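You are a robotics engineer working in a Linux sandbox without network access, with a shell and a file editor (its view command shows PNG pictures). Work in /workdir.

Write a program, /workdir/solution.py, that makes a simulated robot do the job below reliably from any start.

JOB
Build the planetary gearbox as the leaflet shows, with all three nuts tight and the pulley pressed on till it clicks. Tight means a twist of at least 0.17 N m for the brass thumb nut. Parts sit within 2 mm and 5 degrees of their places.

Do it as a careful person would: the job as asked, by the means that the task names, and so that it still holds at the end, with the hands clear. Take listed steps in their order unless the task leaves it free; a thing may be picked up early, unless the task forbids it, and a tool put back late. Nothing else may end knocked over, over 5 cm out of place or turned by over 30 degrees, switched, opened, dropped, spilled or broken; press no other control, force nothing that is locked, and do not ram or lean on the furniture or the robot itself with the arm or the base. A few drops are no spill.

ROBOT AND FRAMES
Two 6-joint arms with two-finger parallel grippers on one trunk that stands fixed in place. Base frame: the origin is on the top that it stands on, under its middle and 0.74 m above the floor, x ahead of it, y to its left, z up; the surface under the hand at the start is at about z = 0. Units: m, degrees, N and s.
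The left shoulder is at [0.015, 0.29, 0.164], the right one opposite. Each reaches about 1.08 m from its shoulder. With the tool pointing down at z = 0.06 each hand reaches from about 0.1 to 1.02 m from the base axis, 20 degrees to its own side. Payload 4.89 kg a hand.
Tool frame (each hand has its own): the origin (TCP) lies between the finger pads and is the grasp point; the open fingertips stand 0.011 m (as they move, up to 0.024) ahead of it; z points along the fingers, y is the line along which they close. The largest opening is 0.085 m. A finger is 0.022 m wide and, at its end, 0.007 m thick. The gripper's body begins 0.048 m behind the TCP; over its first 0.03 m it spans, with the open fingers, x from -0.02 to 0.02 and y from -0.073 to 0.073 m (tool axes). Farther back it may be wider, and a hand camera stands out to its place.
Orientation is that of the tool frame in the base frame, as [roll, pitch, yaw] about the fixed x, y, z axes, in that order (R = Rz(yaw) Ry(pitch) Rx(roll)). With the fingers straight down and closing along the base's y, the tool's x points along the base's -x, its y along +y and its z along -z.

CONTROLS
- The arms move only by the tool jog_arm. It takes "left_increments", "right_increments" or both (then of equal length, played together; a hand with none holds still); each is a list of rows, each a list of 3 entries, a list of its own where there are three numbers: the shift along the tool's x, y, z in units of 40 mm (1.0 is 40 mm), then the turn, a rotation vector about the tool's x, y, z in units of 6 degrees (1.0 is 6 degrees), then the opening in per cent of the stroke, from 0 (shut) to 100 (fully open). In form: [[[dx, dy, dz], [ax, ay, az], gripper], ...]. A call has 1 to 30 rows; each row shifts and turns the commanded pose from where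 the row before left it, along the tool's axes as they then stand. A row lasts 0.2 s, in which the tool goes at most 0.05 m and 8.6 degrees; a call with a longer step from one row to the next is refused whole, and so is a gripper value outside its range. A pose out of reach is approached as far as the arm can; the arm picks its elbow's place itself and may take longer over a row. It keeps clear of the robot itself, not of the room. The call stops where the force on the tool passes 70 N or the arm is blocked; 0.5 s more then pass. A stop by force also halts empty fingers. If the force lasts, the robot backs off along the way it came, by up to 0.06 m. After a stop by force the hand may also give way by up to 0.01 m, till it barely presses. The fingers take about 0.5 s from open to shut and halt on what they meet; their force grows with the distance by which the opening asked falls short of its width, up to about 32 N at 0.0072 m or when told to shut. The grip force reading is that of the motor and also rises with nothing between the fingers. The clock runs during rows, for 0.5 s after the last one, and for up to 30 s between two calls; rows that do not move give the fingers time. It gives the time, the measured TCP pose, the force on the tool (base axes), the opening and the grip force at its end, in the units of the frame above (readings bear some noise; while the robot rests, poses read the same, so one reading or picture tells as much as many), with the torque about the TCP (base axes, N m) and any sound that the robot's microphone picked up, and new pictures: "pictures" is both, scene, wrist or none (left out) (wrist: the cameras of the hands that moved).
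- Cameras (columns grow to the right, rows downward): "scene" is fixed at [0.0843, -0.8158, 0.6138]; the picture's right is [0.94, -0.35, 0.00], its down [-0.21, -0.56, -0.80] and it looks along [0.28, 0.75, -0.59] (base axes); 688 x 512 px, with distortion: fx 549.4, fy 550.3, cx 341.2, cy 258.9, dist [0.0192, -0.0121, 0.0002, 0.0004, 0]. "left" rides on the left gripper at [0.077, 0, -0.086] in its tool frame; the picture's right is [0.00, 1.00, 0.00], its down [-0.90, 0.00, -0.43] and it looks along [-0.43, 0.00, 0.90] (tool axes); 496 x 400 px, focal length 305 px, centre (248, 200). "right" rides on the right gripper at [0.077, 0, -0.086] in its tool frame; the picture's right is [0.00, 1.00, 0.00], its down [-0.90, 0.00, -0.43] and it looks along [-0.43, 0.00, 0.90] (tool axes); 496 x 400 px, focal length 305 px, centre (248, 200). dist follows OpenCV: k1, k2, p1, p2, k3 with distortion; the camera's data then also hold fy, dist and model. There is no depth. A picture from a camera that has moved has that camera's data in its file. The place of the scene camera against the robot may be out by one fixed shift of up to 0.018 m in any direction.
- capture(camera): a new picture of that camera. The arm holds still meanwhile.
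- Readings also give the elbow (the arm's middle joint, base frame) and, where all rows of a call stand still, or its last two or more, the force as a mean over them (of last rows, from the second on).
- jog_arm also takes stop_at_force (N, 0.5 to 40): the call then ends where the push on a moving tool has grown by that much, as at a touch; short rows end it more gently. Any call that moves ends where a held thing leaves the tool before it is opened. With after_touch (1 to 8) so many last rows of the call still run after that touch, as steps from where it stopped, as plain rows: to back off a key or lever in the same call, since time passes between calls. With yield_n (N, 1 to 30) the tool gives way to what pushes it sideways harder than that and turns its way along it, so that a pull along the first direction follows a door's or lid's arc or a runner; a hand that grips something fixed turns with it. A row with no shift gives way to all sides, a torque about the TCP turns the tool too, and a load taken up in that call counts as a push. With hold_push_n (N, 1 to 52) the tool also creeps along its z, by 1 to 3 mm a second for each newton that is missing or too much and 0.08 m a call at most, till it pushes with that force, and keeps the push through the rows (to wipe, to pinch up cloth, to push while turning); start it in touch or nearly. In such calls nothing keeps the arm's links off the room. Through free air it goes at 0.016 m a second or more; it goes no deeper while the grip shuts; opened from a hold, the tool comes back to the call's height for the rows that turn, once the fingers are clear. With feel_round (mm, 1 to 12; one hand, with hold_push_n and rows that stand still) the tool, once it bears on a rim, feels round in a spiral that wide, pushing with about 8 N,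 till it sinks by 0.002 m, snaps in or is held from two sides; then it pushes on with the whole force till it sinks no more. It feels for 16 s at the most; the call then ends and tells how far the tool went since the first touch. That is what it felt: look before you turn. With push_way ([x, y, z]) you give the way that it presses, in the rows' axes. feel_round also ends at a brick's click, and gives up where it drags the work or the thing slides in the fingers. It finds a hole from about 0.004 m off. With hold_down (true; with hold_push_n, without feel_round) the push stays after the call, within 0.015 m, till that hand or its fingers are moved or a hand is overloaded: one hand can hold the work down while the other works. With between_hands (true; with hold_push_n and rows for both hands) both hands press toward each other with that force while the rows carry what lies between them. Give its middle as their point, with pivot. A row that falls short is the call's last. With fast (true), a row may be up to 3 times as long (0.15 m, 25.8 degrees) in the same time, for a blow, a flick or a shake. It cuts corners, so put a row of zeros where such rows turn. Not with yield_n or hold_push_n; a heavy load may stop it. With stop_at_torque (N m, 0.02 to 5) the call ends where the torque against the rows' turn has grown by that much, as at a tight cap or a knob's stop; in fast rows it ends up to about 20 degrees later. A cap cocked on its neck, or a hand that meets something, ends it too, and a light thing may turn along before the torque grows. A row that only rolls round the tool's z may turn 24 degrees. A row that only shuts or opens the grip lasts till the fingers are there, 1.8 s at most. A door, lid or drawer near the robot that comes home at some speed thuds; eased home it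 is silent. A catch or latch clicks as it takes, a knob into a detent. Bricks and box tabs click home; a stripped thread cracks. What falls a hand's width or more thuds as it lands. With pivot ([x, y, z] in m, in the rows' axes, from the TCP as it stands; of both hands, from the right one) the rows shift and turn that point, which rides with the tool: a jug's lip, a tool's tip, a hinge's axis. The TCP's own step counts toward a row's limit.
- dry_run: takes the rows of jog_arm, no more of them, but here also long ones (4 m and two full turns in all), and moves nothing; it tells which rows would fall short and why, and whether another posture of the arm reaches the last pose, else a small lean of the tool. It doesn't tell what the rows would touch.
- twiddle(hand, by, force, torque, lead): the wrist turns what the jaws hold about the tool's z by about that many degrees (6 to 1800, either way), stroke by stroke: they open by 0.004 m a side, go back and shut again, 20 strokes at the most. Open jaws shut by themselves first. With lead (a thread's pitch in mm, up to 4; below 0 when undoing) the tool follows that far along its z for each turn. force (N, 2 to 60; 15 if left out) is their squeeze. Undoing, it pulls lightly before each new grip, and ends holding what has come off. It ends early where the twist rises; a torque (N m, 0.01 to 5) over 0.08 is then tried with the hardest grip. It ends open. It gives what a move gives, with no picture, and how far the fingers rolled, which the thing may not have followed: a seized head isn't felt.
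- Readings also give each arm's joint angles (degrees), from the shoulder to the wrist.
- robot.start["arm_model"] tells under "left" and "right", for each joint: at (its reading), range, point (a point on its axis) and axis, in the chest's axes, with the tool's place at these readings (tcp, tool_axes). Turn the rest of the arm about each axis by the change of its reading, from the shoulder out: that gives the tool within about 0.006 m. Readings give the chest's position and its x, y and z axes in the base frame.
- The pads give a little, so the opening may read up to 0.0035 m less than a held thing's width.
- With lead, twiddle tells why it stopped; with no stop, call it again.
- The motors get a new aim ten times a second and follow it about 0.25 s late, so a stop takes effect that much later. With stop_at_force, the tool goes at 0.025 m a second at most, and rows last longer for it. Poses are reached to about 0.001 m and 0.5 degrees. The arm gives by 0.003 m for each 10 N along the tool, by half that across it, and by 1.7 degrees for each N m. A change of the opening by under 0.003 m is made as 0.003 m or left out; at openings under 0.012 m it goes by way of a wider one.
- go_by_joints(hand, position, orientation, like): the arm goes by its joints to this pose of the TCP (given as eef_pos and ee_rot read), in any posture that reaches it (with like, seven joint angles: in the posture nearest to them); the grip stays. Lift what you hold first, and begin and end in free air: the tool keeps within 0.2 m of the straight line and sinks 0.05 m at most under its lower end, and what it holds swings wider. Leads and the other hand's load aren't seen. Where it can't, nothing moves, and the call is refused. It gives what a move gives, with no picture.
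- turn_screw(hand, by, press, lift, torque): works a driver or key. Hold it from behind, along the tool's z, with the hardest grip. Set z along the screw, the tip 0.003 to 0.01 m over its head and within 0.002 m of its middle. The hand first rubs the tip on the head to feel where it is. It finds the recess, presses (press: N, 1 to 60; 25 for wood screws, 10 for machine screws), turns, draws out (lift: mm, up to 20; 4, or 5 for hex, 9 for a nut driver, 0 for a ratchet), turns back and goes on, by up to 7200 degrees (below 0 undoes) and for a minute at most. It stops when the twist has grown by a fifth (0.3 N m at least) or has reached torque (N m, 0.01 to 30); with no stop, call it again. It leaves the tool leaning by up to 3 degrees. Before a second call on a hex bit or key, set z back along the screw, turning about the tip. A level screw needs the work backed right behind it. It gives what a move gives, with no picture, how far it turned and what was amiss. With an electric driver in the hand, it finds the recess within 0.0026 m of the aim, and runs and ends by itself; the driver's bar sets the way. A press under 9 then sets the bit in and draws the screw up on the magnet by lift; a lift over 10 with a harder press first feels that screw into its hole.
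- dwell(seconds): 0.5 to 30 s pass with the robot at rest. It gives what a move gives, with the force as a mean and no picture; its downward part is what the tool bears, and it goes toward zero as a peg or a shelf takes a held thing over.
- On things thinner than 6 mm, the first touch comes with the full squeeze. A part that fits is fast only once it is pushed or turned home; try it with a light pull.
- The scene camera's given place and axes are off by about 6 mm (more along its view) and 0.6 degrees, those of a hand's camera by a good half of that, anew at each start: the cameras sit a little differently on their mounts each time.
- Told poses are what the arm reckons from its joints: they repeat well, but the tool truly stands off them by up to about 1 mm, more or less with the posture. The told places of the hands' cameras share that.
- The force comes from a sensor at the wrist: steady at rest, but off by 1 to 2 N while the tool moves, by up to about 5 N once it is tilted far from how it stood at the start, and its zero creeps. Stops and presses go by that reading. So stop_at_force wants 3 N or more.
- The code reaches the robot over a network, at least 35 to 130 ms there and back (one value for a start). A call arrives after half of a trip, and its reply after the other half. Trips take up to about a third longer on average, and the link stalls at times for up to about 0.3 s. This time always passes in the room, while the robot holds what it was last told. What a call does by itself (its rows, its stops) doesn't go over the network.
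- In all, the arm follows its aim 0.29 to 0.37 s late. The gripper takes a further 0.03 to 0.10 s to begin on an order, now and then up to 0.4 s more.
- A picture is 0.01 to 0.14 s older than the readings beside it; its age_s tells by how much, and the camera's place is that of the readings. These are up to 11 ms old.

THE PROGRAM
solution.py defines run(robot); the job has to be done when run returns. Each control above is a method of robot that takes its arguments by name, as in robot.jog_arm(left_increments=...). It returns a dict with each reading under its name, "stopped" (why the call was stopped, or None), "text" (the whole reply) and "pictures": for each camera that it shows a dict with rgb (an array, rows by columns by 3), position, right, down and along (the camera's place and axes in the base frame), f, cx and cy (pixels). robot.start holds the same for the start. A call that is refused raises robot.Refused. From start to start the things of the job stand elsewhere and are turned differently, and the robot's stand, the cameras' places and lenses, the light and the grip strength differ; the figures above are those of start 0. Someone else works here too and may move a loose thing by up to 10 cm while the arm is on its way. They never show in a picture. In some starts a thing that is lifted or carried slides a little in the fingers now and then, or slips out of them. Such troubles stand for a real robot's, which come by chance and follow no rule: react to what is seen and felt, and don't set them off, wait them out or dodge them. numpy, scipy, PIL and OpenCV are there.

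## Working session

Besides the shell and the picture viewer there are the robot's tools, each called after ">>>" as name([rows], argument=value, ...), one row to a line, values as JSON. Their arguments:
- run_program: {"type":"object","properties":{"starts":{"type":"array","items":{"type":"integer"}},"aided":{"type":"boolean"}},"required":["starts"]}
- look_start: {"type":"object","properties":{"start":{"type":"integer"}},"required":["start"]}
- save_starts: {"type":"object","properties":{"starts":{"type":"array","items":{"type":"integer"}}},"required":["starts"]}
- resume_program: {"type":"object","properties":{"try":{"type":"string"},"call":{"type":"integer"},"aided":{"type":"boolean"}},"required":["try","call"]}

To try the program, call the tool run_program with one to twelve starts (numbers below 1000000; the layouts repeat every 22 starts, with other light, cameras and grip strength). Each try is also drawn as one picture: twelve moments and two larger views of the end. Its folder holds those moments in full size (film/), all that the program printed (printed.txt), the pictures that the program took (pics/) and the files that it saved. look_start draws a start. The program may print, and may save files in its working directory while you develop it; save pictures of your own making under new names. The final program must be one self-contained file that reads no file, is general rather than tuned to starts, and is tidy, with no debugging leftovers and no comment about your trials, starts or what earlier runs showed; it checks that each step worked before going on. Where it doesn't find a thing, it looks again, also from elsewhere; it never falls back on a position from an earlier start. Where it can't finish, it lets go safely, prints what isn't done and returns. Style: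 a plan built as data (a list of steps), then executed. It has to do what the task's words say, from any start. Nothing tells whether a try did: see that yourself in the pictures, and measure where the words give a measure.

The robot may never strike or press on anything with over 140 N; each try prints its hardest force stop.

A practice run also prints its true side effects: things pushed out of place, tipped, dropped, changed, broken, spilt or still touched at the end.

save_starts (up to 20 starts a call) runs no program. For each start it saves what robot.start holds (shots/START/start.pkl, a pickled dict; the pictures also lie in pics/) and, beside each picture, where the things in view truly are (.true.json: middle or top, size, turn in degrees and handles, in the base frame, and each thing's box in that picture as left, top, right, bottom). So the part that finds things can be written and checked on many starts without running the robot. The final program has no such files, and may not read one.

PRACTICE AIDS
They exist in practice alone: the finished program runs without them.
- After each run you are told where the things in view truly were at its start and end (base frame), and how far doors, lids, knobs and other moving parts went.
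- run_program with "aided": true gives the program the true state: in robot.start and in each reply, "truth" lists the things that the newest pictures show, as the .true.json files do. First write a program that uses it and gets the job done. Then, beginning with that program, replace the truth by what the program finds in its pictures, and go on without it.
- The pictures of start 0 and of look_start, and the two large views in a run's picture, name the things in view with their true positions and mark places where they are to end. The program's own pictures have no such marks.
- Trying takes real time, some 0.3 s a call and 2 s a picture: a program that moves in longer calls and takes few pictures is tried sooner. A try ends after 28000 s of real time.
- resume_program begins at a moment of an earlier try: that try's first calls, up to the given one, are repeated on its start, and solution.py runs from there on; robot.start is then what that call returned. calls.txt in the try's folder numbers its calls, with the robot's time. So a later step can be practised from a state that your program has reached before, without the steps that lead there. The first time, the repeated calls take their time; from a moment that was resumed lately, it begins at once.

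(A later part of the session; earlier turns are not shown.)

```bash
cd /workdir && cat src/p1_shapes.py
```

```text
import itertools
from contextlib import contextmanager
from dataclasses import dataclass, replace
from functools import cache, cached_property

import cv2
import numpy as np
from scipy.spatial import cKDTree
from scipy.spatial.transform import Rotation

# ---------------------------------------------------------------- frames (mm and degrees)

X, Y, Z = np.eye(3)
inv = np.linalg.inv
norm = np.linalg.norm


def frame(x=0.0, y=0.0, z=0.0, yaw=0.0, pitch=0.0, roll=0.0):
    pose = np.eye(4)
    pose[:3, :3] = Rotation.from_euler("xyz", [roll, pitch, yaw], degrees=True).as_matrix()
    pose[:3, 3] = x, y, z
    return pose


def nudged(pose, shift=(0, 0, 0), turn=(0, 0, 0)):
    """The pose shifted, and turned about its own origin, along the outer axes."""
    out = pose.copy()
    out[:3, :3] = Rotation.from_rotvec(np.radians(turn)).as_matrix() @ pose[:3, :3]
    out[:3, 3] += shift
    return out


def turn_of(matrix):
    return Rotation.from_matrix(matrix[:3, :3]).as_rotvec(degrees=True)


def apply(pose, points):
    return np.asarray(points, float) @ pose[:3, :3].T + pose[:3, 3]


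def wrap(angle, period=360.0):
    return (angle + period / 2) % period - period / 2


def unit(angle):
    return np.stack([np.cos(np.radians(angle)), np.sin(np.radians(angle))], -1)


def heading(vector):
    return np.degrees(np.arctan2(vector[1], vector[0]))


def yaw_of(pose):
    return heading(pose[:2, 0])


def lean_of(pose):
    return np.degrees(np.arccos(np.clip(pose[2, 2], -1, 1)))


# ---------------------------------------------------------------- shapes of the parts

def disc(radius, centre=(0, 0)):
    return np.asarray(centre) + radius * unit(np.arange(0, 360, 5.0))


def hull(*outlines):
    return cv2.convexHull(np.vstack(outlines).astype(np.float32))[:, 0].astype(float)


def box(x0, x1, y0, y1):
    return np.array([(x0, y0), (x1, y0), (x1, y1), (x0, y1)], float)


def toothed(count, *corners, start=0.0):
    """A gear's outline; corners are (radius, half width) of a tooth from root to tip."""
    flank = [(r, -np.degrees(w / r)) for r, w in corners]
    tooth = flank + [(r, -a) for r, a in reversed(flank)]
    return np.array([r * unit(start + 360 / count * k + a) for k in range(count) for r, a in tooth])


def along(outline, spacing):
    """Evenly spread points of a closed outline, with their tangents."""
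    steps = np.roll(outline, -1, 0) - outline
    lengths = norm(steps, axis=1)
    ends = np.cumsum(lengths)
    count = max(20, int(ends[-1] / spacing))
    run = (np.arange(count) + 0.5) * ends[-1] / count
    k = np.searchsorted(ends, run)
    tangents = steps[k] / lengths[k, None]
    return outline[k] + tangents * (run - ends[k] + lengths[k])[:, None], tangents


def lifted(points, z):
    return np.column_stack([points, np.full(len(points), z)])


@dataclass
class Prism:
    """An outline drawn out from low to high: added ('body'), taken away ('hole') or painted on ('mark')."""
    role: str
    outline: np.ndarray
    low: float
    high: float
    face: str = "steel"
    side: str = None
    bevel: float = 0.0


class Shape:
    """A solid made of prisms. period is the turn about z after which it looks the same (0: round);
    falls are the rolls at which it can lie when it has fallen over."""

    def __init__(self, prisms, period=0, spacing=1.5, falls=()):
        self.prisms, self.period, self.falls = prisms, period, falls
        self.radius = max(norm(p.outline, axis=1).max() for p in prisms)
        self.height = max(p.high for p in prisms)
        self.levels = np.unique([z for p in prisms for z in (p.low, p.high)])
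        self.grid = max(0.2, self.radius / 320)
        self.half = int(self.radius / self.grid) + 3
        self.slabs = np.zeros((len(self.levels) + 1, 2 * self.half, 2 * self.half), np.uint8)
        for p in prisms:
            corners = np.round((p.outline / self.grid + self.half) * 16).astype(np.int32)
            for k in np.flatnonzero((self.levels > p.low) & (self.levels <= p.high)):
                cv2.fillPoly(self.slabs[k], [corners], int(p.role == "body"), shift=4)
        self.creases = self._creases(spacing)
        self.skin = self._skin(2 * spacing)

    def holds(self, points):
        cells = np.clip(np.round(points[..., :2] / self.grid).astype(int) + self.half, 0, 2 * self.half - 1)
        return self.slabs[np.searchsorted(self.levels, points[..., 2]), cells[..., 1], cells[..., 0]] > 0

    def _creases(self, spacing):
        found = []
        for p in self.prisms:
            points, tangents = along(p.outline, spacing)
            tangents = lifted(tangents, 0)
            outward = np.cross(tangents, Z)
            for z in {p.low, p.high}:
                rim = lifted(points, z)
                filled = sum(self.holds(rim + 2 * self.grid * a * outward + 0.2 * b * Z).astype(int)
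                             for a in (-1, 1) for b in (-1, 1))
                keep = (filled % 2 == 1) | (p.role == "mark")
                found.append(np.c_[rim, tangents, rim - p.bevel * outward][keep])
        return np.vstack(found)

    def _skin(self, spacing):
        """Points spread over the surface."""
        marks = np.arange(-self.radius, self.radius, 1.5 * spacing)
        plane = np.array(list(itertools.product(marks, marks)))
        faces = [lifted(plane[self.holds(lifted(plane, z - 0.1)) != self.holds(lifted(plane, z + 0.1))], z)
                 for z in self.levels]
        walls = [lifted(along(p.outline, spacing)[0], z) for p in self.prisms if p.role != "mark"
                 for z in np.linspace(p.low, p.high, int((p.high - p.low) / spacing / 2) + 2)]
        return np.vstack(faces + walls)

    def resting(self, roll, yaw=0.0):
        """The pose in which it lies on the table at this roll, with its middle over the origin."""
        pose = frame(yaw=yaw, roll=roll)
        return nudged(pose, [*-self.height / 2 * pose[:2, 2], -apply(pose, self.skin)[:, 2].min()])

    def edges(self, eye):
        """Rows of (point, tangent, point as it shows): creases, and round bodies' flanks as seen from eye."""
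        found = [self.creases]
        for p in self.prisms:
            centre = p.outline.mean(0)
            radii = norm(p.outline - centre, axis=1)
            away = norm(eye[:2] - centre)
            if p.role == "body" and np.ptp(radii) < 1e-6 and len(radii) > 4 and away > 1.5 * radii[0]:
                levels = np.arange(p.low + 1.5, p.high - 1, 1.5)
                for sign in (-1, 1):
                    angle = heading(eye[:2] - centre) + sign * np.degrees(np.arccos(radii[0] / away))
                    line = np.c_[np.tile(centre + (radii[0] + 0.3) * unit(angle), (len(levels), 1)), levels]
                    found.append(np.c_[line, np.tile(Z, (len(levels), 1)), line - np.r_[0.3 * unit(angle), 0]])
        return np.vstack(found)


STUD_CIRCLE, PIN_CIRCLE = 54.0, 27.0
STUD_ANGLES, PIN_ANGLES = (90, 210, 330), (30, 150, 270)
STUDS = [tuple(STUD_CIRCLE * unit(a)) for a in STUD_ANGLES]
PIN_HOLES = [tuple(PIN_CIRCLE * unit(a)) for a in PIN_ANGLES]
FLANGE = hull(disc(51), *[disc(8.5, c) for c in STUDS])
RING_TEETH, PLANET_TEETH, SUN_TEETH = 42, 15, 12
LEAFLET_SLOPE = 63.0


def bearing(outer, inner, height, seal, paint):
    return Shape([Prism("body", disc(outer), 0, height, "steel", "mirror"),
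                  *[Prism("mark", disc(r), z, z, face) for z in (0, height)
                    for r, face in zip(seal, (paint, "steel"))],
                  Prism("hole", disc(inner), 0, height, "mirror")], falls=(90,))


SHAPES = {
    "housing": Shape([Prism("body", FLANGE, 0, 29.3, "dark", "mirror"),
                      Prism("hole", disc(42.2), 13.6, 29.3, "dark"),
                      Prism("hole", disc(21.4), 7.5, 13.6, "dark"),
                      Prism("hole", disc(15), 0, 7.5, "mirror"),
                      *[Prism("body", disc(2.8, c), 29.3, 69, "steel", "mirror", 0.4) for c in STUDS]], 120, 3),
    "large bearing": bearing(21, 10, 12, (18, 13), "dark"),
    "carrier": Shape([Prism("body", disc(10), 0, 20, "steel", "mirror"),
                      Prism("body", hull(*[disc(9.4, c) for c in PIN_HOLES]), 20, 29, "steel", "mirror"),
                      *[Prism("hole", disc(4.2, c), 23, 29, "mirror") for c in PIN_HOLES],
                      Prism("body", disc(5), 29, 42, "steel", bevel=0.2)], 120, falls=(-57, -143)),
    "pin": Shape([Prism("body", disc(4), 0, 30, "steel", "mirror", 0.3)], falls=(90,)),
    "ring gear": Shape([Prism("body", FLANGE, 0, 14, "steel", "mirror"),
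                        Prism("hole", toothed(RING_TEETH, (40.8, 2.6), (42.6, 1.8), (44.1, 1.0), start=90),
                              0, 14, "open"),
                        *[Prism("hole", disc(3.1, c), 0, 14, "mirror") for c in STUDS]], 120, 2.5),
    "planet gear": Shape([Prism("body", toothed(PLANET_TEETH, (12.7, 1.5), (16.3, 0.6)), 0, 12, "brass"),
                          Prism("body", disc(9), 12, 22, "brass"),
                          Prism("hole", disc(4.1), 0, 22, "brass")], 24, 1.2, (90, 180)),
    "sun gear": Shape([Prism("body", toothed(SUN_TEETH, (10, 1.6), (13.4, 0.5)), 0, 12, "dark", "mirror"),
                       Prism("body", disc(6), 12, 46, "steel", "mirror"),
                       Prism("body", disc(5), 46, 59, "steel", "mirror", 0.2)], 30, 1.2, (100,)),
    "cover": Shape([Prism("body", FLANGE, 0, 18, "blue"),
                    *[Prism("hole", disc(3.25, c), 0, 18, "blue") for c in STUDS],
                    Prism("body", disc(21), 18, 28, "blue"),
                    Prism("hole", disc(16.2), 22, 28, "blue"),
                    Prism("hole", disc(8), 0, 22, "mirror")], 120, 2.5),
    "thumb nut": Shape([Prism("body", disc(6.5), 0, 5, "brass"),
                        Prism("body", disc(10.9), 5, 14, "brass", bevel=0.4),
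                        Prism("hole", disc(3.05), 0, 14, "brass")], falls=(48, 90, 180)),
    "small bearing": bearing(16, 6, 10, (13.5, 8.7), "red"),
    "pulley": Shape([Prism("body", disc(17), 0, 1, "mirror"),
                     Prism("body", disc(15.2), 1, 15, "steel", "mirror"),
                     Prism("body", disc(17), 15, 16),
                     Prism("hole", disc(5.05), 0, 16, "mirror")], falls=(90,)),
    "shaft rest": Shape([Prism("body", box(-85, 85, -22, 22), 0, 22)], 180, 3),
    "leaflet": Shape([Prism("body", box(0, 297, -210, 210), -1, 0)], 360, 5),
    "leaflet foot": Shape([Prism("body", box(3, 193, -210, 210), 0, 1)], 360, 8),
    "stand": Shape([Prism("body", disc(50), 0, 25), Prism("body", disc(41), 25, 78),
                    Prism("body", box(-125, 79, -31, 31), 78, 103), Prism("body", disc(20, (-8, 0)), 103, 190),
                    Prism("body", disc(35, (-35, 0)), 190, 380)], 360, 3),
}


@dataclass(eq=False)
class Thing:
    """A thing at its pose; detail is in pixels to the millimetre of the picture in which it was found."""
    kind: str
    pose: np.ndarray
    score: float = 0.0
    detail: float = 0.0

    @property
    def shape(self):
        return SHAPES[self.kind]

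    @property
    def middle(self):
        return apply(self.pose, [0, 0, self.shape.height / 2])

    @property
    def skin(self):
        return apply(self.pose, self.shape.skin)

    def at(self, pose):
        return replace(self, pose=pose)

    def covers(self, point):
        """Whether the point lies over the thing, or so near its middle that nothing else can stand there."""
        inside = cv2.pointPolygonTest(np.float32(hull(self.skin[:, :2])), point[:2].tolist(), True)
        return inside > -2 or norm((point - self.middle)[:2]) < 12

    def excludes(self, other):
        """Whether the two cannot both be where they were seen."""
        small, large = sorted((self, other), key=lambda thing: thing.shape.radius)
        if large.kind == "ring gear" and norm((small.middle - large.middle)[:2]) + small.shape.radius < 42:
            return False
        return large.covers(small.middle) or small.covers(large.middle)


def finger_reach(gap):
    """How far the fingertips stand ahead of the TCP at this opening."""
    return np.sqrt(56.6 ** 2 - (gap / 2 - 5.4) ** 2) - 31.9


def finger_blocks(gap):
    """Boxes (x0, x1, y0, y1, z0, z1) in the tool frame that enclose pad, finger and linkage on either side."""
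    tip, face = finger_reach(gap), gap / 2
    half = [(11, face, face + 6.5, tip - 38, tip),
            (8, face + 6.5, face + 13, tip - 40, tip - 6),
            (15, face - 1, face + 22, tip - 55, tip - 37),
            (19, min(face, 6), face + 31, tip - 75, tip - 46),
            (19, 6, 58 + face * 0.36, -92, tip - 46 - max(0, 24 - face))]
    return [(-x, x, *sorted((s * y0, s * y1)), z0, z1) for s in (-1, 1) for x, y0, y1, z0, z1 in half]
```

```bash
cd /workdir && cat src/p2_vision.py
```

```text
# ---------------------------------------------------------------- measuring in pictures

RAY = np.r_[0.7, 1.1, 1.6, np.arange(2.2, 30, 1.0), np.arange(30, 110, 2.0)]
ON_TABLE = (8, 8, 0, 0, 0, 8)

# How much a pixel speaks for a surface if it looks like: mat, light, dark, brass, blue, red.
SURFACES = {"open": (0, 0, 0, 0, 0, 0),
            "steel": (-1, 1, 0.1, -1, -1, -0.3),
            "mirror": (-0.05, 0.45, 0.5, -0.2, -0.2, -0.2),
            "dark": (-0.7, 0.25, 1, -1, -1, -1),
            "brass": (-1, 0, 0.3, 1, -1, 0),
            "blue": (-1, -0.7, 0.3, -1, 1, -1),
            "red": (-1, -0.2, -0.3, -0.3, -1, 1.5)}
LABELS = {name: k + 1 for k, name in enumerate(SURFACES)}


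def ramp(values, low, high):
    return np.clip((values - low) / (high - low), 0, 1)


def grown(mask, pixels):
    return cv2.distanceTransform((mask == 0).astype(np.uint8), cv2.DIST_L2, 5) <= pixels + 0.5


class View:
    """A hand camera's picture, with the pose of the tool and the camera's mount on it."""

    def __init__(self, picture, tool, mount, gap):
        self.picture, self.rgb, self.tool, self.mount, self.gap = picture, picture["rgb"], tool, mount, gap
        self.focal, self.centre = picture["f"], np.array([picture["cx"], picture["cy"]]) - 0.5
        self.tones = cv2.GaussianBlur(np.sqrt(self.rgb.astype(np.float32) * 255), (0, 0), 0.6)
        dx, dy = (cv2.Sobel(self.tones, -1, *d) / 8 for d in ((1, 0), (0, 1)))
        self.tensor = np.dstack([(dx * dx).sum(2), (dx * dy).sum(2), (dy * dy).sum(2)])
        self.grain = np.sqrt(np.median(self.tensor[..., 0] + self.tensor[..., 2]))
        fingers = np.zeros(self.rgb.shape[:2], np.uint8)
        for x0, x1, y0, y1, z0, z1 in finger_blocks(gap):
            corners = list(itertools.product((x0, x1), (y0, y1), (max(z0, -70), z1)))
            cv2.fillConvexPoly(fingers, hull(self.project(corners, inv(mount))).astype(np.int32), 1)
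        self.clear = np.pad(~grown(fingers, 3)[4:-4, 4:-4], 4)

    @property
    def camera(self):
        return self.tool @ self.mount

    def project(self, points, seen=None):
        """Pixels of points; seen takes them to the camera's frame (from the base frame if left out)."""
        local = apply(inv(self.camera) if seen is None else seen, points)
        return self.centre + self.focal * local[..., :2] / np.maximum(local[..., 2:], 1.0)

    def ground(self, pixels, z=0.0):
        """Where the rays through pixels meet the level z."""
        camera = self.camera
        rays = lifted((np.atleast_2d(pixels) - self.centre) / self.focal, 1) @ camera[:3, :3].T
        return camera[:3, 3] + rays * (z - camera[2, 3]) / np.minimum(rays[:, 2:], -0.02)

    def detail(self, point):
        """Pixels to the millimetre at that point."""
        return self.focal / max(apply(inv(self.camera), point)[2], 100.0)

    def sample(self, image, pixels):
        cells = np.clip(np.round(pixels).astype(int), 0, np.array(self.clear.shape[::-1]) - 1)
        return image[cells[..., 1], cells[..., 0]]

    def share_shown(self, thing):
        return self.sample(self.clear, self.project(thing.skin)).mean()

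    @cached_property
    def looks(self):
        """For each pixel, how far it looks like mat, light, dark, brass, blue and red."""
        logs = np.log(cv2.GaussianBlur(self.rgb.astype(np.float32), (0, 0), 0.7) + 8)
        colour = np.dstack([logs[..., 0] - logs[..., 1], logs[..., 2] - logs[..., 1], logs.mean(2)])
        greenness = -(colour[..., 0] + colour[..., 1]) - abs(colour[..., 0] - colour[..., 1]) / 2
        mat = (self.clear & (greenness > np.percentile(greenness[self.clear], 85) - 0.1)).astype(np.float32)
        for width in (15, 6):
            small = cv2.resize(np.dstack([colour * mat[..., None], mat]), None, fx=0.25, fy=0.25,
                               interpolation=cv2.INTER_AREA)
            around = cv2.GaussianBlur(small, (0, 0), width) + 0.02 * small.mean((0, 1))
            mat_colour = cv2.resize(around[..., :3] / around[..., 3:], mat.shape[::-1])
            red, blue, light = np.moveaxis(colour - mat_colour, 2, 0)
            grey, warm = 4.3 * red + 3.2 * blue, 0.6 * red - 0.8 * blue
            brass = ramp(np.minimum(warm - 0.08, -0.03 - blue), 0, 0.12)
            shares = [brass, ramp(-warm, 0.12, 0.25), ramp(red, 0.28, 0.42) * (1 - brass)]
            plain = np.clip(1 - sum(shares), 0, 1)
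            other = plain * np.maximum(ramp(grey, 0.2, 0.6), ramp(-light, 0.8, 1.2))
            dark = ramp(-light, 0.15, 0.55)
            mat = ((plain - other > 0.9) & self.clear).astype(np.float32)
        return np.dstack([plain - other, other * (1 - dark), other * dark, *shares]).astype(np.float32)

    @cached_property
    def gains(self):
        """For each kind of surface, how much each pixel speaks for it."""
        return np.moveaxis(self.looks @ np.float32(list(SURFACES.values())).T, 2, 0) * self.clear

    def paint(self, thing, corner=(0, 0), size=None, scale=1.0):
        """The thing's surfaces as labels, in a window of the picture."""
        canvas = np.zeros(self.clear.shape if size is None else size[::-1], np.uint8)
        seen = inv(self.camera) @ thing.pose
        from_above = inv(seen)[2, 3] > thing.shape.height / 2
        prisms = thing.shape.prisms
        if not from_above:
            bodies = [p for p in prisms if p.role == "body"]
            prisms = bodies[::-1] + [p for p in prisms if p.role != "body" and p.low == 0]
        for p in prisms:
            far, near = (((self.project(lifted(p.outline, z), seen) - corner + 0.5) * scale - 0.5) * 16
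                         for z in ((p.low, p.high) if from_above else (p.high, p.low)))
            if p.role == "body":
                cv2.fillConvexPoly(canvas, hull(far, near).astype(np.int32), LABELS[p.side or p.face], shift=4)
            if p.high > 0 or not from_above:
                cv2.fillPoly(canvas, [near.astype(np.int32)], LABELS[p.face], shift=4)
        return canvas

    def edges(self, thing, others=()):
        """The thing's edge points that are in sight, with their pixels and the normals there."""
        seen = inv(self.camera) @ thing.pose
        eye = inv(seen)[:3, 3]
        rows = thing.shape.edges(eye)
        rows = rows[self.sample(self.clear, self.project(rows[:, 6:], seen))]
        for solid in [thing, *others]:
            toward = eye - rows[:, :3]
            rays = rows[:, None, :3] + RAY[:, None] * (toward / norm(toward, axis=1)[:, None])[:, None]
            rows = rows[~solid.shape.holds(apply(inv(solid.pose) @ thing.pose, rays)).any(1)]
        pixels = self.project(rows[:, 6:], seen)
        run = self.project(rows[:, 6:] + 0.1 * rows[:, 3:6], seen) - pixels
        normals = run[:, ::-1] * [1, -1] / np.maximum(norm(run, axis=1), 1e-9)[:, None]
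        return apply(thing.pose, rows[:, 6:]), pixels, normals

    def support(self, pixels, normals):
        """How well each pixel lies on an edge with that normal, from 0 to 1."""
        grid = pixels.reshape(-1, len(normals), 2).astype(np.float32)
        xx, xy, yy = np.moveaxis(cv2.remap(self.tensor, grid, None, cv2.INTER_LINEAR), 2, 0)
        nx, ny = normals.T
        across = np.maximum(xx * nx * nx + 2 * xy * nx * ny + yy * ny * ny, 0)
        strength = np.maximum(np.sqrt(across) - np.sqrt(np.maximum(xx + yy - across, 0)), 0)
        return strength / (strength + 3 + 2 * self.grain)

    def nearest_edges(self, pixels, normals, reach):
        """The edge found along each normal within reach pixels, with a weight."""
        steps = np.arange(-reach - 1, reach + 1.01, 0.25)
        lines = pixels[:, None] + steps[:, None] * normals[:, None]
        tangents = normals[:, None, ::-1] * [1, -1]
        profile = sum(cv2.remap(self.tones, (lines + k * tangents).astype(np.float32), None, cv2.INTER_CUBIC)
                      for k in (-1, 0, 1)) / 3
        slope, steps = norm(profile[:, 6:] - profile[:, :-6], axis=2) / 1.5, steps[4:-4]
        left, mid, right = slope[:, :-2], slope[:, 1:-1], slope[:, 2:]
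        peaks = mid * ((mid >= left) & (mid > right))
        best = np.arange(len(pixels)), (np.sqrt(peaks) * np.exp(-(steps / reach) ** 2)).argmax(1)
        bend = np.minimum(left[best] - 2 * mid[best] + right[best], -1e-6)
        offset = steps[best[1]] + np.clip(0.125 * (left[best] - right[best]) / bend, -0.25, 0.25)
        return pixels + offset[:, None] * normals, peaks[best] ** 2 / (peaks[best] ** 2 + (4 + 3 * self.grain) ** 2)


def edge_score(thing, view, others=()):
    _, pixels, normals = view.edges(thing, others)
    return view.support(pixels, normals).mean() if len(pixels) >= 12 else 0.0


def spread(reaches, axes=(X, Y), step=0.5):
    """A grid of shifts along the axes."""
    marks = [np.arange(-reach, reach + step / 2, step) for reach in reaches]
    return np.array(list(itertools.product(*marks))) @ np.array(axes)


def search(thing, view, shifts, turns=(0,), others=()):
    """The thing at the best of the poses that these shifts and turns about its own axis give."""
    best = 0.0, thing
    for turn in turns:
        turned = thing.at(thing.pose @ frame(yaw=turn))
        points, _, normals = view.edges(turned, others)
        if len(points) >= 12:
            scores = view.support(view.project(points + shifts[:, None]), normals).mean(1)
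            if scores.max() > best[0]:
                best = scores.max(), thing.at(nudged(turned.pose, shifts[scores.argmax()]))
    return best[1]


def fit(group, views, freedom=ON_TABLE, others=(), reaches=(3, 2, 1.5, 1.5), mount_freedom=(0,) * 6):
    """Lays the edges of a rigid group of things on those in the views, and gives the group so moved. Freedom is
    the expected error, as three shifts and three turns. With mount_freedom the views' mount is corrected as well."""
    sigma = np.array([*freedom, *mount_freedom], float)
    free = np.flatnonzero(sigma)
    mount, pivot, change = views[0].mount, frame(*group[0].middle), np.zeros(12)

    def motion(x):
        return nudged(pivot, x[:3], x[3:6]) @ inv(pivot)

    def misfit(x, matches):
        seen_from, moved = mount @ nudged(np.eye(4), x[6:9], x[9:]), motion(x) @ inv(motion(change))
        return np.concatenate([((view.project(points, inv(view.tool @ seen_from) @ moved) - found) * normals).sum(1)
                               for view, points, normals, found, _ in matches])

    for reach in reaches:
        placed, matches = [thing.at(motion(change) @ thing.pose) for thing in group], []
        for view, thing in itertools.product(views, placed):
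            points, pixels, normals = view.edges(thing, [*others, *(t for t in placed if t is not thing)])
            if len(points) >= 12:
                matches.append((view, points, normals, *view.nearest_edges(pixels, normals, reach)))
        if not matches:
            break
        trust = np.concatenate([m[-1] for m in matches])
        base = misfit(change, matches)
        slopes = np.array([(misfit(change + 0.01 * np.eye(12)[k], matches) - base) / 0.01 for k in free]).T
        step = np.zeros(len(free))
        for _ in range(5):
            weighted = slopes.T * trust / (1 + ((base + slopes @ step) / (0.3 * reach)) ** 2)
            step = -np.linalg.solve(weighted @ slopes + np.diag(sigma[free] ** -2.0),
                                    weighted @ base + change[free] / sigma[free] ** 2)
        change[free] += step
        if any(mount_freedom):
            for view in views:
                view.mount = mount @ nudged(np.eye(4), change[6:9], change[9:])
    return [thing.at(motion(change) @ thing.pose) for thing in group]


# ---------------------------------------------------------------- finding things in pictures

WORK_AREA = np.array([(-60, -560), (650, 560)])


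@cache
def attitudes(kind):
    """The poses, by roll, in which a thing of this kind may lie."""
    shape = SHAPES[kind]
    upright = np.arange(0, shape.period, 8) if shape.period > 100 else [0]
    return {roll: [shape.resting(roll, yaw) for yaw in (np.arange(0, 360, 15) if roll % 180 else upright)]
            for roll in (0, *shape.falls)}


def best_match(view, gains, centre, extent, kind, poses):
    """Slides the kind's picture in these poses over the pixels within extent of centre; gives the best gain and
    the thing that has it."""
    shape, centre = SHAPES[kind], np.round(centre).astype(int)
    size = np.hypot(shape.radius, shape.height / 2)
    radius = 1.3 * size * view.detail(view.ground(centre, shape.height / 2)[0])
    shrink = max(1, int(radius / 18))
    half = int(radius / shrink) + 2
    slack = (extent // shrink + half // 2 + 1).astype(int)
    corner = centre - (half + slack) * shrink
    window = np.float32([[1, 0, -corner[0]], [0, 1, -corner[1]]]), tuple((2 * (half + slack) * shrink).tolist())
    maps, best = {}, (-np.inf, None)
    for pose in poses:
        level = apply(pose, [0, 0, shape.height / 2])[2]
        anchor = view.ground(centre, level)[0] * [1, 1, 0]
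        labels = view.paint(Thing(kind, nudged(pose, anchor)), centre - half * shrink, (2 * half, 2 * half), 1 / shrink)
        total = np.zeros(2 * slack[::-1] + 1, np.float32)
        for label in np.unique(labels[labels > 0]):
            if label not in maps:
                maps[label] = cv2.resize(cv2.warpAffine(gains[label - 1], *window), None, fx=1 / shrink, fy=1 / shrink,
                                         interpolation=cv2.INTER_AREA)
            total += cv2.matchTemplate(maps[label], (labels == label).astype(np.float32), cv2.TM_CCORR)
        _, gain, _, peak = cv2.minMaxLoc(total)
        if gain * shrink ** 2 > best[0]:
            place = view.ground(centre + (peak - slack) * shrink, level)[0] * [1, 1, 0]
            best = gain * shrink ** 2, Thing(kind, nudged(pose, place), detail=view.detail(place))
    return best


def refined(thing, view, others=()):
    """The thing with its edges laid on the picture's, and with the score of that."""
    period = thing.shape.period
    turns = np.arange(-15, 15, 1.5 if period > 100 else 3) if period else (0,)
    thing = search(thing, view, spread((3, 3), step=0.75 if period > 100 else 0.5), turns, others)
    thing, = fit([thing], [view], others=others, reaches=(5, 3, 2, 1.5, 1.5) if period > 100 else (2, 1.5, 1.5))
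    return replace(thing, score=edge_score(thing, view, others))


def relocate(thing, view, reach, others=()):
    """An upright flanged part, found again within about that reach of where it was thought to be."""
    poses = [frame(z=thing.pose[2, 3], yaw=yaw_of(thing.pose) + turn) for turn in range(-56, 60, 8)]
    for distance in (reach, 0):
        extent = np.full(2, distance * view.detail(thing.middle))
        thing = best_match(view, view.gains, view.project(thing.middle), extent, thing.kind, poses)[1]
    return refined(thing, view, others)


def identify(view, gains, blob, kinds):
    """The thing that explains a blob best, or None."""
    pixels = np.argwhere(blob)[:, ::-1]
    centre, extent = (pixels.min(0) + pixels.max(0)) / 2, np.ptp(pixels, axis=0) / 2
    square = view.detail(view.ground(centre)[0]) ** 2
    evidence = dict(zip(SURFACES, np.maximum(gains[:, blob], 0).sum(1) / square))
    matches = []
    for kind in kinds:
        shape = SHAPES[kind]
        if 0.15 < max(evidence[p.face] for p in shape.prisms if p.role == "body") / shape.radius ** 2 \
                and blob.sum() / square < 12 * shape.radius * max(shape.radius, shape.height):
            matches += [best_match(view, gains, centre, extent, kind, poses) for poses in attitudes(kind).values()]
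    top = max([gain for gain, _ in matches], default=0)
    rated = []
    for gain, thing in sorted(matches, key=lambda m: -m[0])[:5]:
        if gain > max(0.7 * top, 3):
            thing = refined(thing, view)
            labels = view.paint(thing)
            gain = sum(gains[k - 1][labels == k].sum() for k in LABELS.values())
            rated.append((gain / top + thing.score + 0.08 * (lean_of(thing.pose) < 5), thing))
    return max(rated, key=lambda r: r[0])[1] if rated else None


def detect(view, kinds, known=()):
    """The things of these kinds that stand wholly in view, apart from the known ones."""
    free = view.clear.copy()
    for thing in known:
        free &= ~grown(view.paint(thing) > 0, 3 + 4 * view.detail(thing.pose[:3, 3]))
    ground = view.ground(np.indices(free.shape)[::-1].reshape(2, -1).T)[:, :2]
    in_area = ((WORK_AREA[0] < ground) & (ground < WORK_AREA[1])).all(1).reshape(free.shape)
    gains = view.gains * free
    left = free & in_area & (view.looks[..., 0] < 0.6)
    found = []
    for _ in range(40):
        count, blobs, stats, _ = cv2.connectedComponentsWithStats(left.astype(np.uint8))
        if count < 2 or stats[1:, 4].max() < 8:
            break
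        blob = blobs == 1 + stats[1:, 4].argmax()
        thing = identify(view, gains, blob, kinds)
        covered = grown(view.paint(thing) > LABELS["open"], 2 + 3 * thing.detail) if thing else blob
        if thing is None or thing.score < 0.3 or view.share_shown(thing) < 0.9 or not (covered & blob).any():
            covered |= blob
        else:
            found.append(thing)
        left &= ~covered
        gains *= ~covered
    return found


def is_gone(thing, view):
    """Whether the view shows bare mat where the thing should be."""
    solid = view.paint(thing) > 0
    near = grown(solid, 6 * view.detail(thing.middle))
    if not solid.any() or view.share_shown(thing) < 0.95:
        return False
    return (near & (view.looks[..., 0] < 0.7)).sum() < 0.1 * solid.sum()


def find_leaflet(views):
    """The leaflet and its foot, by the lower edge and the sides with which it stands out from the mat."""
    def rim(inset):
        return [(inset, y, 0) for y in np.linspace(-200, 200, 15)] + \
               [(x, side * (210 - inset), 0) for x in (15, 30, 50, 70, 90) for side in (-1, 1)]

    sheet = frame(470, pitch=-LEAFLET_SLOPE)
    for reaches, step, turns in (((160, 320), 8, range(-20, 21, 2)), ((12, 12), 2, np.arange(-3, 3.1, 0.5))):
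        points, shifts = np.array(rim(step) + rim(40) + rim(-step)), spread(reaches, step=step)
        wanted, rated = np.repeat([-1, -1, 1], len(points) // 3), []
        for turn in turns:
            pose = nudged(sheet, turn=turn * Z)
            places = apply(pose, points) + shifts[:, None]
            votes = np.hstack([v.sample((v.looks[..., 0] - 0.5) * v.clear, v.project(places)) * wanted for v in views])
            scores = np.minimum(votes, 4 * votes).sum(1)
            rated.append((scores.max(), nudged(pose, shifts[scores.argmax()])))
        sheet = max(rated, key=lambda r: r[0])[1]
    return Thing("leaflet", sheet), Thing("leaflet foot", sheet @ frame(pitch=LEAFLET_SLOPE))


def find_mount(part, views):
    """The camera's place on the hand, from views of a large part from all sides; None if they do not agree."""
    sightings = [relocate(part, view, 20) for view in views]
    x, y, *slip = np.linalg.lstsq(np.vstack([np.c_[np.eye(2), -view.tool[:2, :2]] for view in views]),
                                  np.concatenate([thing.middle[:2] for thing in sightings]), rcond=None)[0]
    for view in views:
        view.mount = nudged(view.mount, [*slip, 0])
    part = part.at(frame(x, y, 0, yaw_of(max(sightings, key=lambda thing: thing.score).pose)))
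    for reaches in ((8, 6, 4, 3, 2), (3, 2, 1.5, 1.5)):
        part = max((part.at(part.pose @ frame(yaw=turn)) for turn in np.arange(-9, 10, 1.5)),
                   key=lambda thing: sum(edge_score(thing, view) for view in views))
        part, = fit([part], views, reaches=reaches, mount_freedom=(5, 5, 5, 1, 1, 1))
    LOG("calibration", part.kind, fmt(part.pose), fmt(views[0].mount), np.round([edge_score(part, v) for v in views], 2))  #D
    return views[0].mount if min(edge_score(part, view) for view in views) > 0.45 else None
```

```bash
cd /workdir && cat src/p3_arm.py src/p4_grips.py; cat dev/util.py dev/hook.py dev/p1.py dev/sv.py dev/ed.py
```

```text
# ---------------------------------------------------------------- the arms

STROKE = 85.3
WRIST = 242.0
HAND_BLOCKS = [(-28, 28, -42, 42, -98, -48), (-38, 38, -38, 38, -200, -98), (-54, 102, -20, 20, -120, -80),
               (-58, 58, -58, 58, -300, -185)]


class Trouble(Exception):
    """Something went wrong that another look or another try may mend."""


class Impasse(Exception):
    """The job cannot go on."""


def tool_down(x, y, z, yaw, pitch=0.0):
    return frame(x, y, z, yaw, pitch, 180)


def raised(pose, height):
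    return nudged(pose, [0, 0, height])


def at_height(pose, z):
    return raised(pose, z - pose[2, 3])


def between(start, end, share):
    whole = inv(start) @ end
    return start @ nudged(np.eye(4), share * whole[:3, 3], share * turn_of(whole))


def lowest(tool, blocks):
    """The height of the lowest corner of boxes that ride on the tool."""
    return tool[2, 3] + (np.reshape(blocks, (-1, 3, 2)) * tool[2, :3, None]).min(2).sum(1).min()


class Arm:
    """One arm with its gripper and camera."""

    def __init__(self, robot, side, readings):
        self.robot, self.side, self.readings = robot, side, readings
        self.base = np.array(robot.start["arm_model"][side]["point"][0][:2]) * 1000
        self.sign = np.sign(self.base[1])
        self.opening = min(self.gap, STROKE)
        self.clicked = False
        self.mount = frame(77, 0, -86, pitch=-25.5) @ frame(yaw=90)

    def read(self, name):
        return np.array(self.readings[f"{self.side}_{name}"], float)

    @property
    def tool(self):
        roll, pitch, yaw = self.read("ee_rot")
        return frame(*self.read("eef_pos") * 1000, yaw, pitch, roll)

    @property
    def gap(self):
        return float(self.read("grip_width")) * 1000

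    def plane(self, out):
        """The heading of the arm's plane when its wrist stands at out from the base."""
        return heading(out) + self.sign * np.degrees(np.arcsin(127 / max(norm(out), 130)))

    def polar(self, pose):
        """The pose as (the wrist's distance and bearing from the base, height, wrist turn, lean out, lean across)."""
        out = apply(pose, [0, 0, -WRIST])[:2] - self.base
        local = frame(yaw=-self.plane(out))[:3, :3] @ pose[:3, :3] @ frame(roll=180)[:3, :3]
        lean_out, lean_across, turn = Rotation.from_matrix(local).as_euler("YXZ", degrees=True)
        bearing = wrap(heading(out) + 60 * self.sign) - 60 * self.sign
        return np.array([norm(out), bearing, pose[2, 3], wrap(turn - 180), lean_out, lean_across])

    def pose_at(self, radius, bearing, z, turn, lean_out, lean_across):
        out = radius * unit(bearing)
        pose = frame(yaw=self.plane(out), pitch=lean_out) @ frame(roll=lean_across) @ tool_down(0, 0, 0, turn + 180)
        pose[:3, 3] = *(self.base + out + WRIST * pose[:2, 2]), z
        return pose

    def sweep(self, start, end, step=44.0):
        """Poses from start to end round the arm's base, without swinging out far or winding the wrist past its stop."""
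        a, b = self.polar(start), self.polar(end)
        probe = [self.pose_at(*q) for q in np.linspace(a, b, 11)]
        moves = [inv(p) @ q for p, q in zip(probe, probe[1:])]
        count = int(10 * max(max(norm(m[:3, 3]) / step, norm(turn_of(m)) / 8) for m in moves)) + 1
        poses, farthest = [self.pose_at(*q) for q in np.linspace(a, b, count + 1)[1:]], max(start[0, 3], end[0, 3], 420)
        return [nudged(pose, min(farthest - pose[0, 3], 0) * X) for pose in poses]

    def ease(self, places):
        """How far the places lie inside the part of the table where this arm can work straight down."""
        return np.minimum(322 - abs(norm(places[..., :2] - self.base, axis=-1) - 577), self.own_side(places))

    def own_side(self, places):
        """How far the places lie short of those at which the arm would come up against the stand."""
        return 0.75 * (np.clip(0.8 * (places[..., 0] - 50), 0, 190) + self.sign * places[..., 1])

    def suits(self, pose):
        """Whether this arm takes the pose with ease."""
        radius, _, _, turn, _, _ = self.polar(pose)
        return 255 < radius < 900 and abs(turn) < 150 and self.own_side(pose[:3, 3]) > 0

    def overlook(self, point, height=250.0):
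        """A pose from which the camera has the point and its surroundings in view."""
        out = point[:2] - self.base
        out *= np.clip(norm(out), 270, 850) / norm(out)
        return tool_down(*self.base + out, height, self.plane(out) + 180)

    def clearance(self, tool, gap, points, load=None):
        """How far hand, wrist and load keep from the points and from the table, with the tool at this pose."""
        across = np.r_[unit(self.plane(apply(tool, [0, 0, -WRIST])[:2] - self.base) + 90), 0] @ tool[:3, :3]
        knuckle = -WRIST * Z - 100 * np.cross(Z, across) / norm(across[:2])
        blocks = finger_blocks(gap) + HAND_BLOCKS
        blocks += [np.c_[c - 55, c + 55].ravel() for c in (knuckle, knuckle + 120 * self.sign * across)]
        if load is not None:
            blocks += [np.c_[load.skin.min(0), load.skin.max(0)].ravel()]
        low, high = np.array(blocks)[:, ::2], np.array(blocks)[:, 1::2]
        local = apply(inv(tool), points)
        local = local[((local > low.min(0) - 30) & (local < high.max(0) + 30)).all(1)][:, None]
        apart = norm(np.maximum(np.maximum(low - local, local - high), 0), axis=2).min(initial=30)
        return apart, lowest(tool, blocks)

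    def room(self, tool, gap, points):
        """How far the hand keeps from the points at this pose; 0 if the pose is too low or does not suit the arm."""
        apart, above = self.clearance(tool, gap, points) if self.suits(tool) else (0, 0)
        return apart * (above > 0.3)

    def rows(self, poses, step, turn):
        """Rows for jog_arm that lead through the poses."""
        stations = [self.tool]
        for pose in poses:
            start = stations[-1]
            whole = inv(start) @ pose
            count = int(max(norm(whole[:3, 3]) / step, norm(turn_of(whole)) / turn)) + 1
            stations += [between(start, pose, (k + 1) / count) for k in range(count)]
        moves = [inv(a) @ b for a, b in zip(stations, stations[1:])]
        return [[(m[:3, 3] / 40).tolist(), (turn_of(m) / 6).tolist(), self.opening / STROKE * 100] for m in moves]

    def call(self, control, **arguments):
        reply = getattr(self.robot, control)(**arguments)
        self.readings.update(reply)
        self.clicked |= "snap" in reply["text"] or "click" in reply["text"]
        return reply

    def jog(self, *poses, step=48.0, turn=8.4, rest=1, **options):
        """Moves through the poses and stands still for some rows; gives the robot's last reply."""
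        rows = self.rows(poses, step, turn) + [[[0, 0, 0], [0, 0, 0], self.opening / STROKE * 100]] * rest
        while True:
            batch, rows = rows[:30], rows[30:]
            extras = {name: value for name, value in options.items() if name != "pictures" or not rows}
            reply = self.call("jog_arm", **{f"{self.side}_increments": batch}, **extras)
            if reply["stopped"] or not rows:
                return reply

    def move(self, *poses, **options):
        """Moves through free air; where the tool does not get to the end, it goes back the way it came and draws
        back a little farther."""
        way = [self.tool, *poses]
        reply = self.jog(*poses, **options)
        if reply["stopped"]:
            raise Trouble(f"the {self.side} arm was stopped: {reply['stopped']}")
        left = [norm((self.tool - pose)[:3, 3]) + 1.5 * norm(turn_of(inv(self.tool) @ pose)) for pose in way]
        if left[-1] > 10:
            LOG("short", fmt(self.tool), fmt(way[-1]), self.read("joint angles"), [l for l in reply["text"].split("\n") if "row" in l])  #D
            self.jog(*way[np.argmin(left)::-1], way[0] @ frame(z=-20), step=30)
            raise Trouble(f"the {self.side} arm fell short")
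        return reply

    def settle(self, pose):
        """Takes up what the joints' play has left over of the way to the pose."""
        for _ in range(2):
            if norm((self.tool - pose)[:2, 3]) > 0.4:
                self.move(pose)

    def reaches(self, pose):
        """Whether the arm can get to the pose from where it stands, and straight up from it, with some to spare."""
        tight = nudged(pose, [*4 * unit(heading(self.base - pose[:2, 3])), 0])
        way = self.sweep(self.tool, raised(pose, 100))[::-6][::-1] + [raised(tight, z) for z in (70, 45, 20, 0)]
        try:
            reply = self.robot.dry_run(**{f"{self.side}_increments": self.rows(way, 400, 90)})
        except self.robot.Refused:
            return False
        return "every row is in reach" in reply["text"]

    def grip(self, opening):
        self.opening = float(np.clip(opening, 0, STROKE))
        self.jog()

    def look(self, *poses, **options):
        """Moves through the poses, comes to rest and takes a picture."""
        reply = self.move(*poses, rest=4 if poses else 1, pictures="wrist", **options)
        return View(reply["pictures"][self.side], self.tool, self.mount, self.gap)


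# ---------------------------------------------------------------- ways to hold a part

@dataclass(frozen=True)
class Neck:
    """Where the pads can hold a part: it has this width from low to high, across each of the closings."""
    width: float
    low: float
    high: float
    offset: float = 0.0
    closings: tuple = tuple(range(0, 180, 15))

    def point(self, closing, z):
        return np.r_[self.offset * unit(closing), z]


NECKS = {
    "large bearing": [Neck(42, 0, 12)],
    "carrier": [Neck(10, 29, 42), Neck(20, 0, 20)],
    "pin": [Neck(8, 0, 30)],
    "ring gear": [Neck(23.2, 0, 14, 50.9, STUD_ANGLES)],
    "planet gear": [Neck(18, 12, 22), Neck(32, 0, 12)],
    "sun gear": [Neck(12, 12, 46)],
    "cover": [Neck(42, 18, 28)],
    "thumb nut": [Neck(22, 5, 14)],
    "small bearing": [Neck(32, 0, 10)],
    "pulley": [Neck(34, 0, 16)],
}
WEIGHTS = {"ring gear": 3.0, "cover": 3.0}
SAME_BOTH_ENDS = ("large bearing", "pin", "small bearing", "pulley")


@dataclass
class Hold:
    """A tool pose that holds a part. A relay only serves to set the part down again, in the pose 'landing'."""
    part: Thing
    tool: np.ndarray
    width: float
    cost: float
    landing: np.ndarray = None
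    spare: float = 14.0
    arm: Arm = None


def ends_up(part):
    """The part, and the same part described the other way up if its two ends are alike."""
    flipped = part.at(part.pose @ frame(z=part.shape.height, roll=180))
    return [p for p in (part, flipped) if lean_of(p.pose) < 100] if part.kind in SAME_BOTH_ENDS else [part]


def on_table(shape, pose):
    """The pose moved so that the shape rests on the table with its middle over the origin."""
    turned = nudged(pose, -apply(pose, [0, 0, shape.height / 2]))
    return raised(turned, -apply(turned, shape.skin)[:, 2].min())


def fitting_holds(part, tip):
    """Holds along the part's axis, with the fingertips this far above its foot."""
    neck = NECKS[part.kind][0]
    for end, closing, side in itertools.product(ends_up(part), neck.closings, (-90, 90)):
        if lean_of(end.pose) < 62:
            grip = tool_down(*neck.point(closing, tip + finger_reach(neck.width)), closing + side)
            yield Hold(end, end.pose @ grip, neck.width, 0.0)


def towing_holds(housing, way):
    """Holds on the stud that leads when the housing is drawn that way."""
    stud = max(apply(housing.pose, lifted(STUDS, 46)), key=lambda point: point @ way)
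    for yaw, lean in itertools.product(range(0, 360, 30), range(-30, 31, 15)):
        yield Hold(housing, tool_down(*stud, yaw, lean) @ frame(z=8 - finger_reach(5.6)), 5.6, abs(lean) / 10)


def pad_place(part, neck, closing, axes, landing):
    """The tool pose with these axes that has most of the neck between the pads, and that length."""
    middle = neck.point(closing, (neck.low + neck.high) / 2)
    to_tool = axes.T @ part.pose[:3, :3]
    line = np.arange(neck.low, neck.high, 0.5)[:, None] * Z - middle[2] * Z
    line, skin = line @ to_tool.T, (part.shape.skin - middle) @ to_tool.T
    wider = skin[(abs(skin[:, 1]) > neck.width / 2 + 0.8) & (abs(skin[:, 1]) < neck.width / 2 + 13)]
    tips = spread((20, 24), (X, Z), 1.0)

    def within(points, margin):
        return (abs(points[:, 0] - tips[:, :1]) < 11 + margin) & (points[:, 2] < tips[:, 2:] + margin)

    corners = np.array([(x, side * (neck.width / 2 + 4), 1.5) for x in (-12, 0, 12) for side in (-1, 1)])
    length = within(line, -0.5).sum(1) / 2 * ~within(wider, 1.2).any(1)
    length *= ~part.shape.holds(middle + (tips[:, None] + corners) @ to_tool).any(1)
    for pose in (part.pose, landing):
        up = pose[2, :3] @ to_tool.T
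        length *= apply(pose, middle)[2] + tips @ up - 11 * abs(up[0]) > 1.0
    best = np.argmax(np.minimum(length, 14) - 0.05 * norm(tips, axis=1))
    tool = np.eye(4)
    tool[:3, :3], tool[:3, 3] = axes, apply(part.pose, middle) + axes @ (tips[best] - finger_reach(neck.width) * Z)
    return tool, length[best]


def relay_holds(part):
    """Holds, most of them slanted, by which the part can be set down elsewhere and more nearly upright."""
    for end, neck in itertools.product(ends_up(part), NECKS[part.kind]):
        tilt, hand = lean_of(end.pose), finger_blocks(neck.width + 12) + HAND_BLOCKS
        level = heading(np.cross(Z, end.pose[:3, 2]) @ end.pose[:3, :3])
        lying = 20 < tilt < 160
        for closing, side in itertools.product([level] if lying else neck.closings, (-1, 1)):
            across = end.pose[:3, :3] @ np.r_[unit(closing), 0]
            hinge = across if tilt > 20 else end.pose[:3, :3] @ np.r_[unit(level), 0]
            for goal in {0, *map(abs, end.shape.falls)}:
                if not -10 < tilt - goal < 110:
                    continue
                turn = Rotation.from_rotvec(np.radians(goal - tilt) * hinge).as_matrix()
                landing = on_table(end.shape, nudged(end.pose, turn=(goal - tilt) * hinge))
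                for lean in range(-60, 61, 5) if lying else (-60, -45, -35, -25, 0, 25, 35, 45, 60):
                    axes = nudged(tool_down(0, 0, 0, heading(across) + 90 * side), turn=lean * across)[:3, :3]
                    lean_after = np.degrees(np.arccos(np.clip(-(turn @ axes)[2, 2], -1, 1)))
                    if lean_after > 61:
                        continue
                    tool, length = pad_place(end, neck, closing, axes, landing)
                    tools = tool, landing @ inv(end.pose) @ tool
                    if length >= 3 and min(lowest(pose, hand) for pose in tools) > 0.3:
                        cost = 20 + goal / 3 + (lean ** 2 + lean_after ** 2) / 600 - min(length, 8)
                        yield Hold(end, tool, neck.width, cost, landing)


def righting_holds(part):
    """The few best holds by which a part that has fallen over can be turned more nearly upright."""
    holds = [hold for hold in relay_holds(part) if lean_of(hold.landing) < lean_of(hold.part.pose) - 20]
    return sorted(holds, key=lambda hold: hold.cost)[:4]

import pickle,sys
NAMES={'gearbox housing':'housing','planet carrier':'carrier','planet pin':'pin','gearbox cover':'cover','brass thumb nut':'thumb nut','belt pulley':'pulley'}
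def truths(tr):
    out=[]
    for t in tr:
        k=NAMES.get(t['name'],t['name']); p=frame(t['centre'][0]*1000,t['centre'][1]*1000,t['foot_top_z'][0]*1000,t['yaw'])
        if k in('housing','ring gear','cover'): p=p@frame(0,-5.7)
        if k=='carrier': p=p@frame(0,6.7)
        out.append((k,p))
    return out
def fmt(p):
    r,pi,y=Rotation.from_matrix(p[:3,:3]).as_euler('xyz',degrees=True)
    return '(%.2f %.2f %.2f | r%.1f p%.1f y%.1f)'%(*p[:3,3],wrap(r,180),pi,y)
class Counting:
    def __init__(s,r): s.r=r; s.start=r.start; s.Refused=r.Refused; s.n=0; s.log=[]
    def __getattr__(s,k):
        def f(**kw):
            s.n+=1; return getattr(s.r,k)(**kw)
        return f

import pickle,sys,time,traceback
RESUME=None; STOP=99; SKIP=()
_G={}; _T0=time.time()
def LOG(*a):
    print('[%d %.0fs %.0fr]'%(_G['robot'].n,_G['rd'].get('time_s',0),time.time()-_T0),*a,file=_G['log'])
def said(arm): return [l[:150] for l in arm.readings['text'].split('\n') if not l.startswith(('left','right','time','chest','pictures'))]
def truth_of(arm,t):
    c=[q for q in arm.readings.get('truth',[]) if NAMES.get(q['name'],q['name'])==t.kind]
    if c: q=min(c,key=lambda q:norm(np.array(q['centre'][:2])*1000-t.middle[:2])); return q['centre'],q['foot_top_z'],q['yaw'],q['tilt']
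def HOOK(g,rem):
    _G.update(robot=g.arm.robot,rd=g.arm.readings,views=[])
    if RESUME:
        S=pickle.load(open(RESUME,'rb')); g.arm.robot.n=S['n']; rem=rem[S['k']:]
        for k in('fixed','loose','built'): setattr(g,k,[Thing(*t) for t in S[k]])
        for a in g.arms: a.mount,a.opening=S[a.side]
        g.arm=g.arms[S['arm']]; g.wall=S.get('wall',g.wall)
    return g,[s for s in rem if PLAN.index(s) not in SKIP]
def SAVE(g,rem):
    k=PLAN.index(rem[0]); LOG('=====',k,rem[0].kind)
    pickle.dump(dict(n=_G['robot'].n,k=k,wall=g.wall,arm=g.arms.index(g.arm),**{a.side:(a.mount,a.opening) for a in g.arms},**{n:[(t.kind,t.pose,t.score,t.detail) for t in getattr(g,n)] for n in('fixed','loose','built')}),open('state%d.pkl'%k,'wb'))
    if k>=STOP: raise Impasse('dev stop')
_look=Arm.look
def look(self,*p,**o):
    v=_look(self,*p,**o); _G['views'].append((_G['robot'].n,self.side,v.rgb,v.tool,v.mount,v.gap,self.readings.get('truth'))); return v
Arm.look=look
_call=Arm.call
def call(self,c,**k):
    r=_call(self,c,**k); x=[l for l in said(self) if 'changed by as much' not in l and 'head pan' not in l and c!='twiddle']
    if x: LOG('   said',x)
    return r
Arm.call=call
_run=run
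def run(robot):
    _G['log']=open('log.txt','w',buffering=1); r=Counting(robot)
    if RESUME: r.start=dict(r.start,arm_model=pickle.load(open('/workdir/shots/0/start.pkl','rb'))['arm_model'])
    global print
    import builtins
    def print(*a,**k):
        if 'file' not in k: LOG('PRINT',*a)
        builtins.print(*a,**k)
    try: _run(r)
    except Exception: traceback.print_exc(file=_G['log']); raise
    finally: pickle.dump(_G['views'],open('views.pkl','wb'))
def QUICK():
    PLAN[13:16]=[replace(s,action='seat',seat=67.8,entry=70) for s in PLAN[13:16]]
import sys,pickle,time; sys.path[:0]=['/workdir','/workdir/dev']
import solution as core; from solution import *
core.LOG=print
exec(open('/workdir/dev/util.py').read())
def V(r):
    return View(dict(rgb=r[2],f=305.,cx=248.,cy=200.),r[3],r[4],r[5])
def load(run):
    return {r[0]:r for r in pickle.load(open('/workdir/runs/%s/views.pkl'%run,'rb'))}
def state(run,k):
    S=pickle.load(open('/workdir/runs/%s/state%d.pkl'%(run,k),'rb'))
    return {n:[Thing(*t) for t in S[n]] for n in('fixed','loose','built')}
def draw(v,things,z=2,occl=True):
    im=cv2.resize(v.rgb[...,::-1].copy(),None,fx=z,fy=z,interpolation=cv2.INTER_CUBIC)
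    for t in things:
        _,px,_=v.edges(t,[o for o in things if o is not t] if occl else ())
        for p in px: cv2.circle(im,tuple(np.round((p+.5)*z-.5).astype(int)),1,(0,0,255),-1)
    return im
core.fmt=fmt
# python dev/sv.py run n1 n2 ... [-s scale] -> v/sv.png
import pickle,sys,numpy as np,cv2
a=sys.argv[1:]; sc=1.0
if '-s' in a: i=a.index('-s'); sc=float(a[i+1]); del a[i:i+2]
V=pickle.load(open('/workdir/runs/%s/views.pkl'%a[0],'rb')); ns=list(map(int,a[1:]))
if not ns: print([(v[0],v[1][0]) for v in V]); sys.exit()
ims=[]
for v in V:
    if v[0] in ns:
        im=cv2.resize(v[2][...,::-1].copy(),None,fx=sc,fy=sc,interpolation=cv2.INTER_CUBIC); cv2.putText(im,'%d %s'%(v[0],v[1]),(4,16),0,0.6,(0,0,255),2); ims.append(im)
w=3 if sc<=1 else 2
while len(ims)%w and len(ims)>w: ims.append(ims[0]*0)
cv2.imwrite('/workdir/v/sv.png',np.vstack([np.hstack(ims[i:i+w]) for i in range(0,len(ims),w)]))
def sub(f,a,b):
    f='/workdir/src/'+{1:'p1_shapes',2:'p2_vision',3:'p3_arm',4:'p4_grips',5:'p5_table',6:'p6_build'}[f]+'.py'
    s=open(f).read(); assert s.count(a)==1,(f,s.count(a),a); open(f,'w').write(s.replace(a,b))
def cut(f,a,b,new):
    f='/workdir/src/'+{1:'p1_shapes',2:'p2_vision',3:'p3_arm',4:'p4_grips',5:'p5_table',6:'p6_build'}[f]+'.py'
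    s=open(f).read(); assert s.count(a)==1,(f,s.count(a),a); i=s.index(a); j=s.index(b,i+1) if b else len(s); open(f,'w').write(s[:i]+new+s[j:])
```

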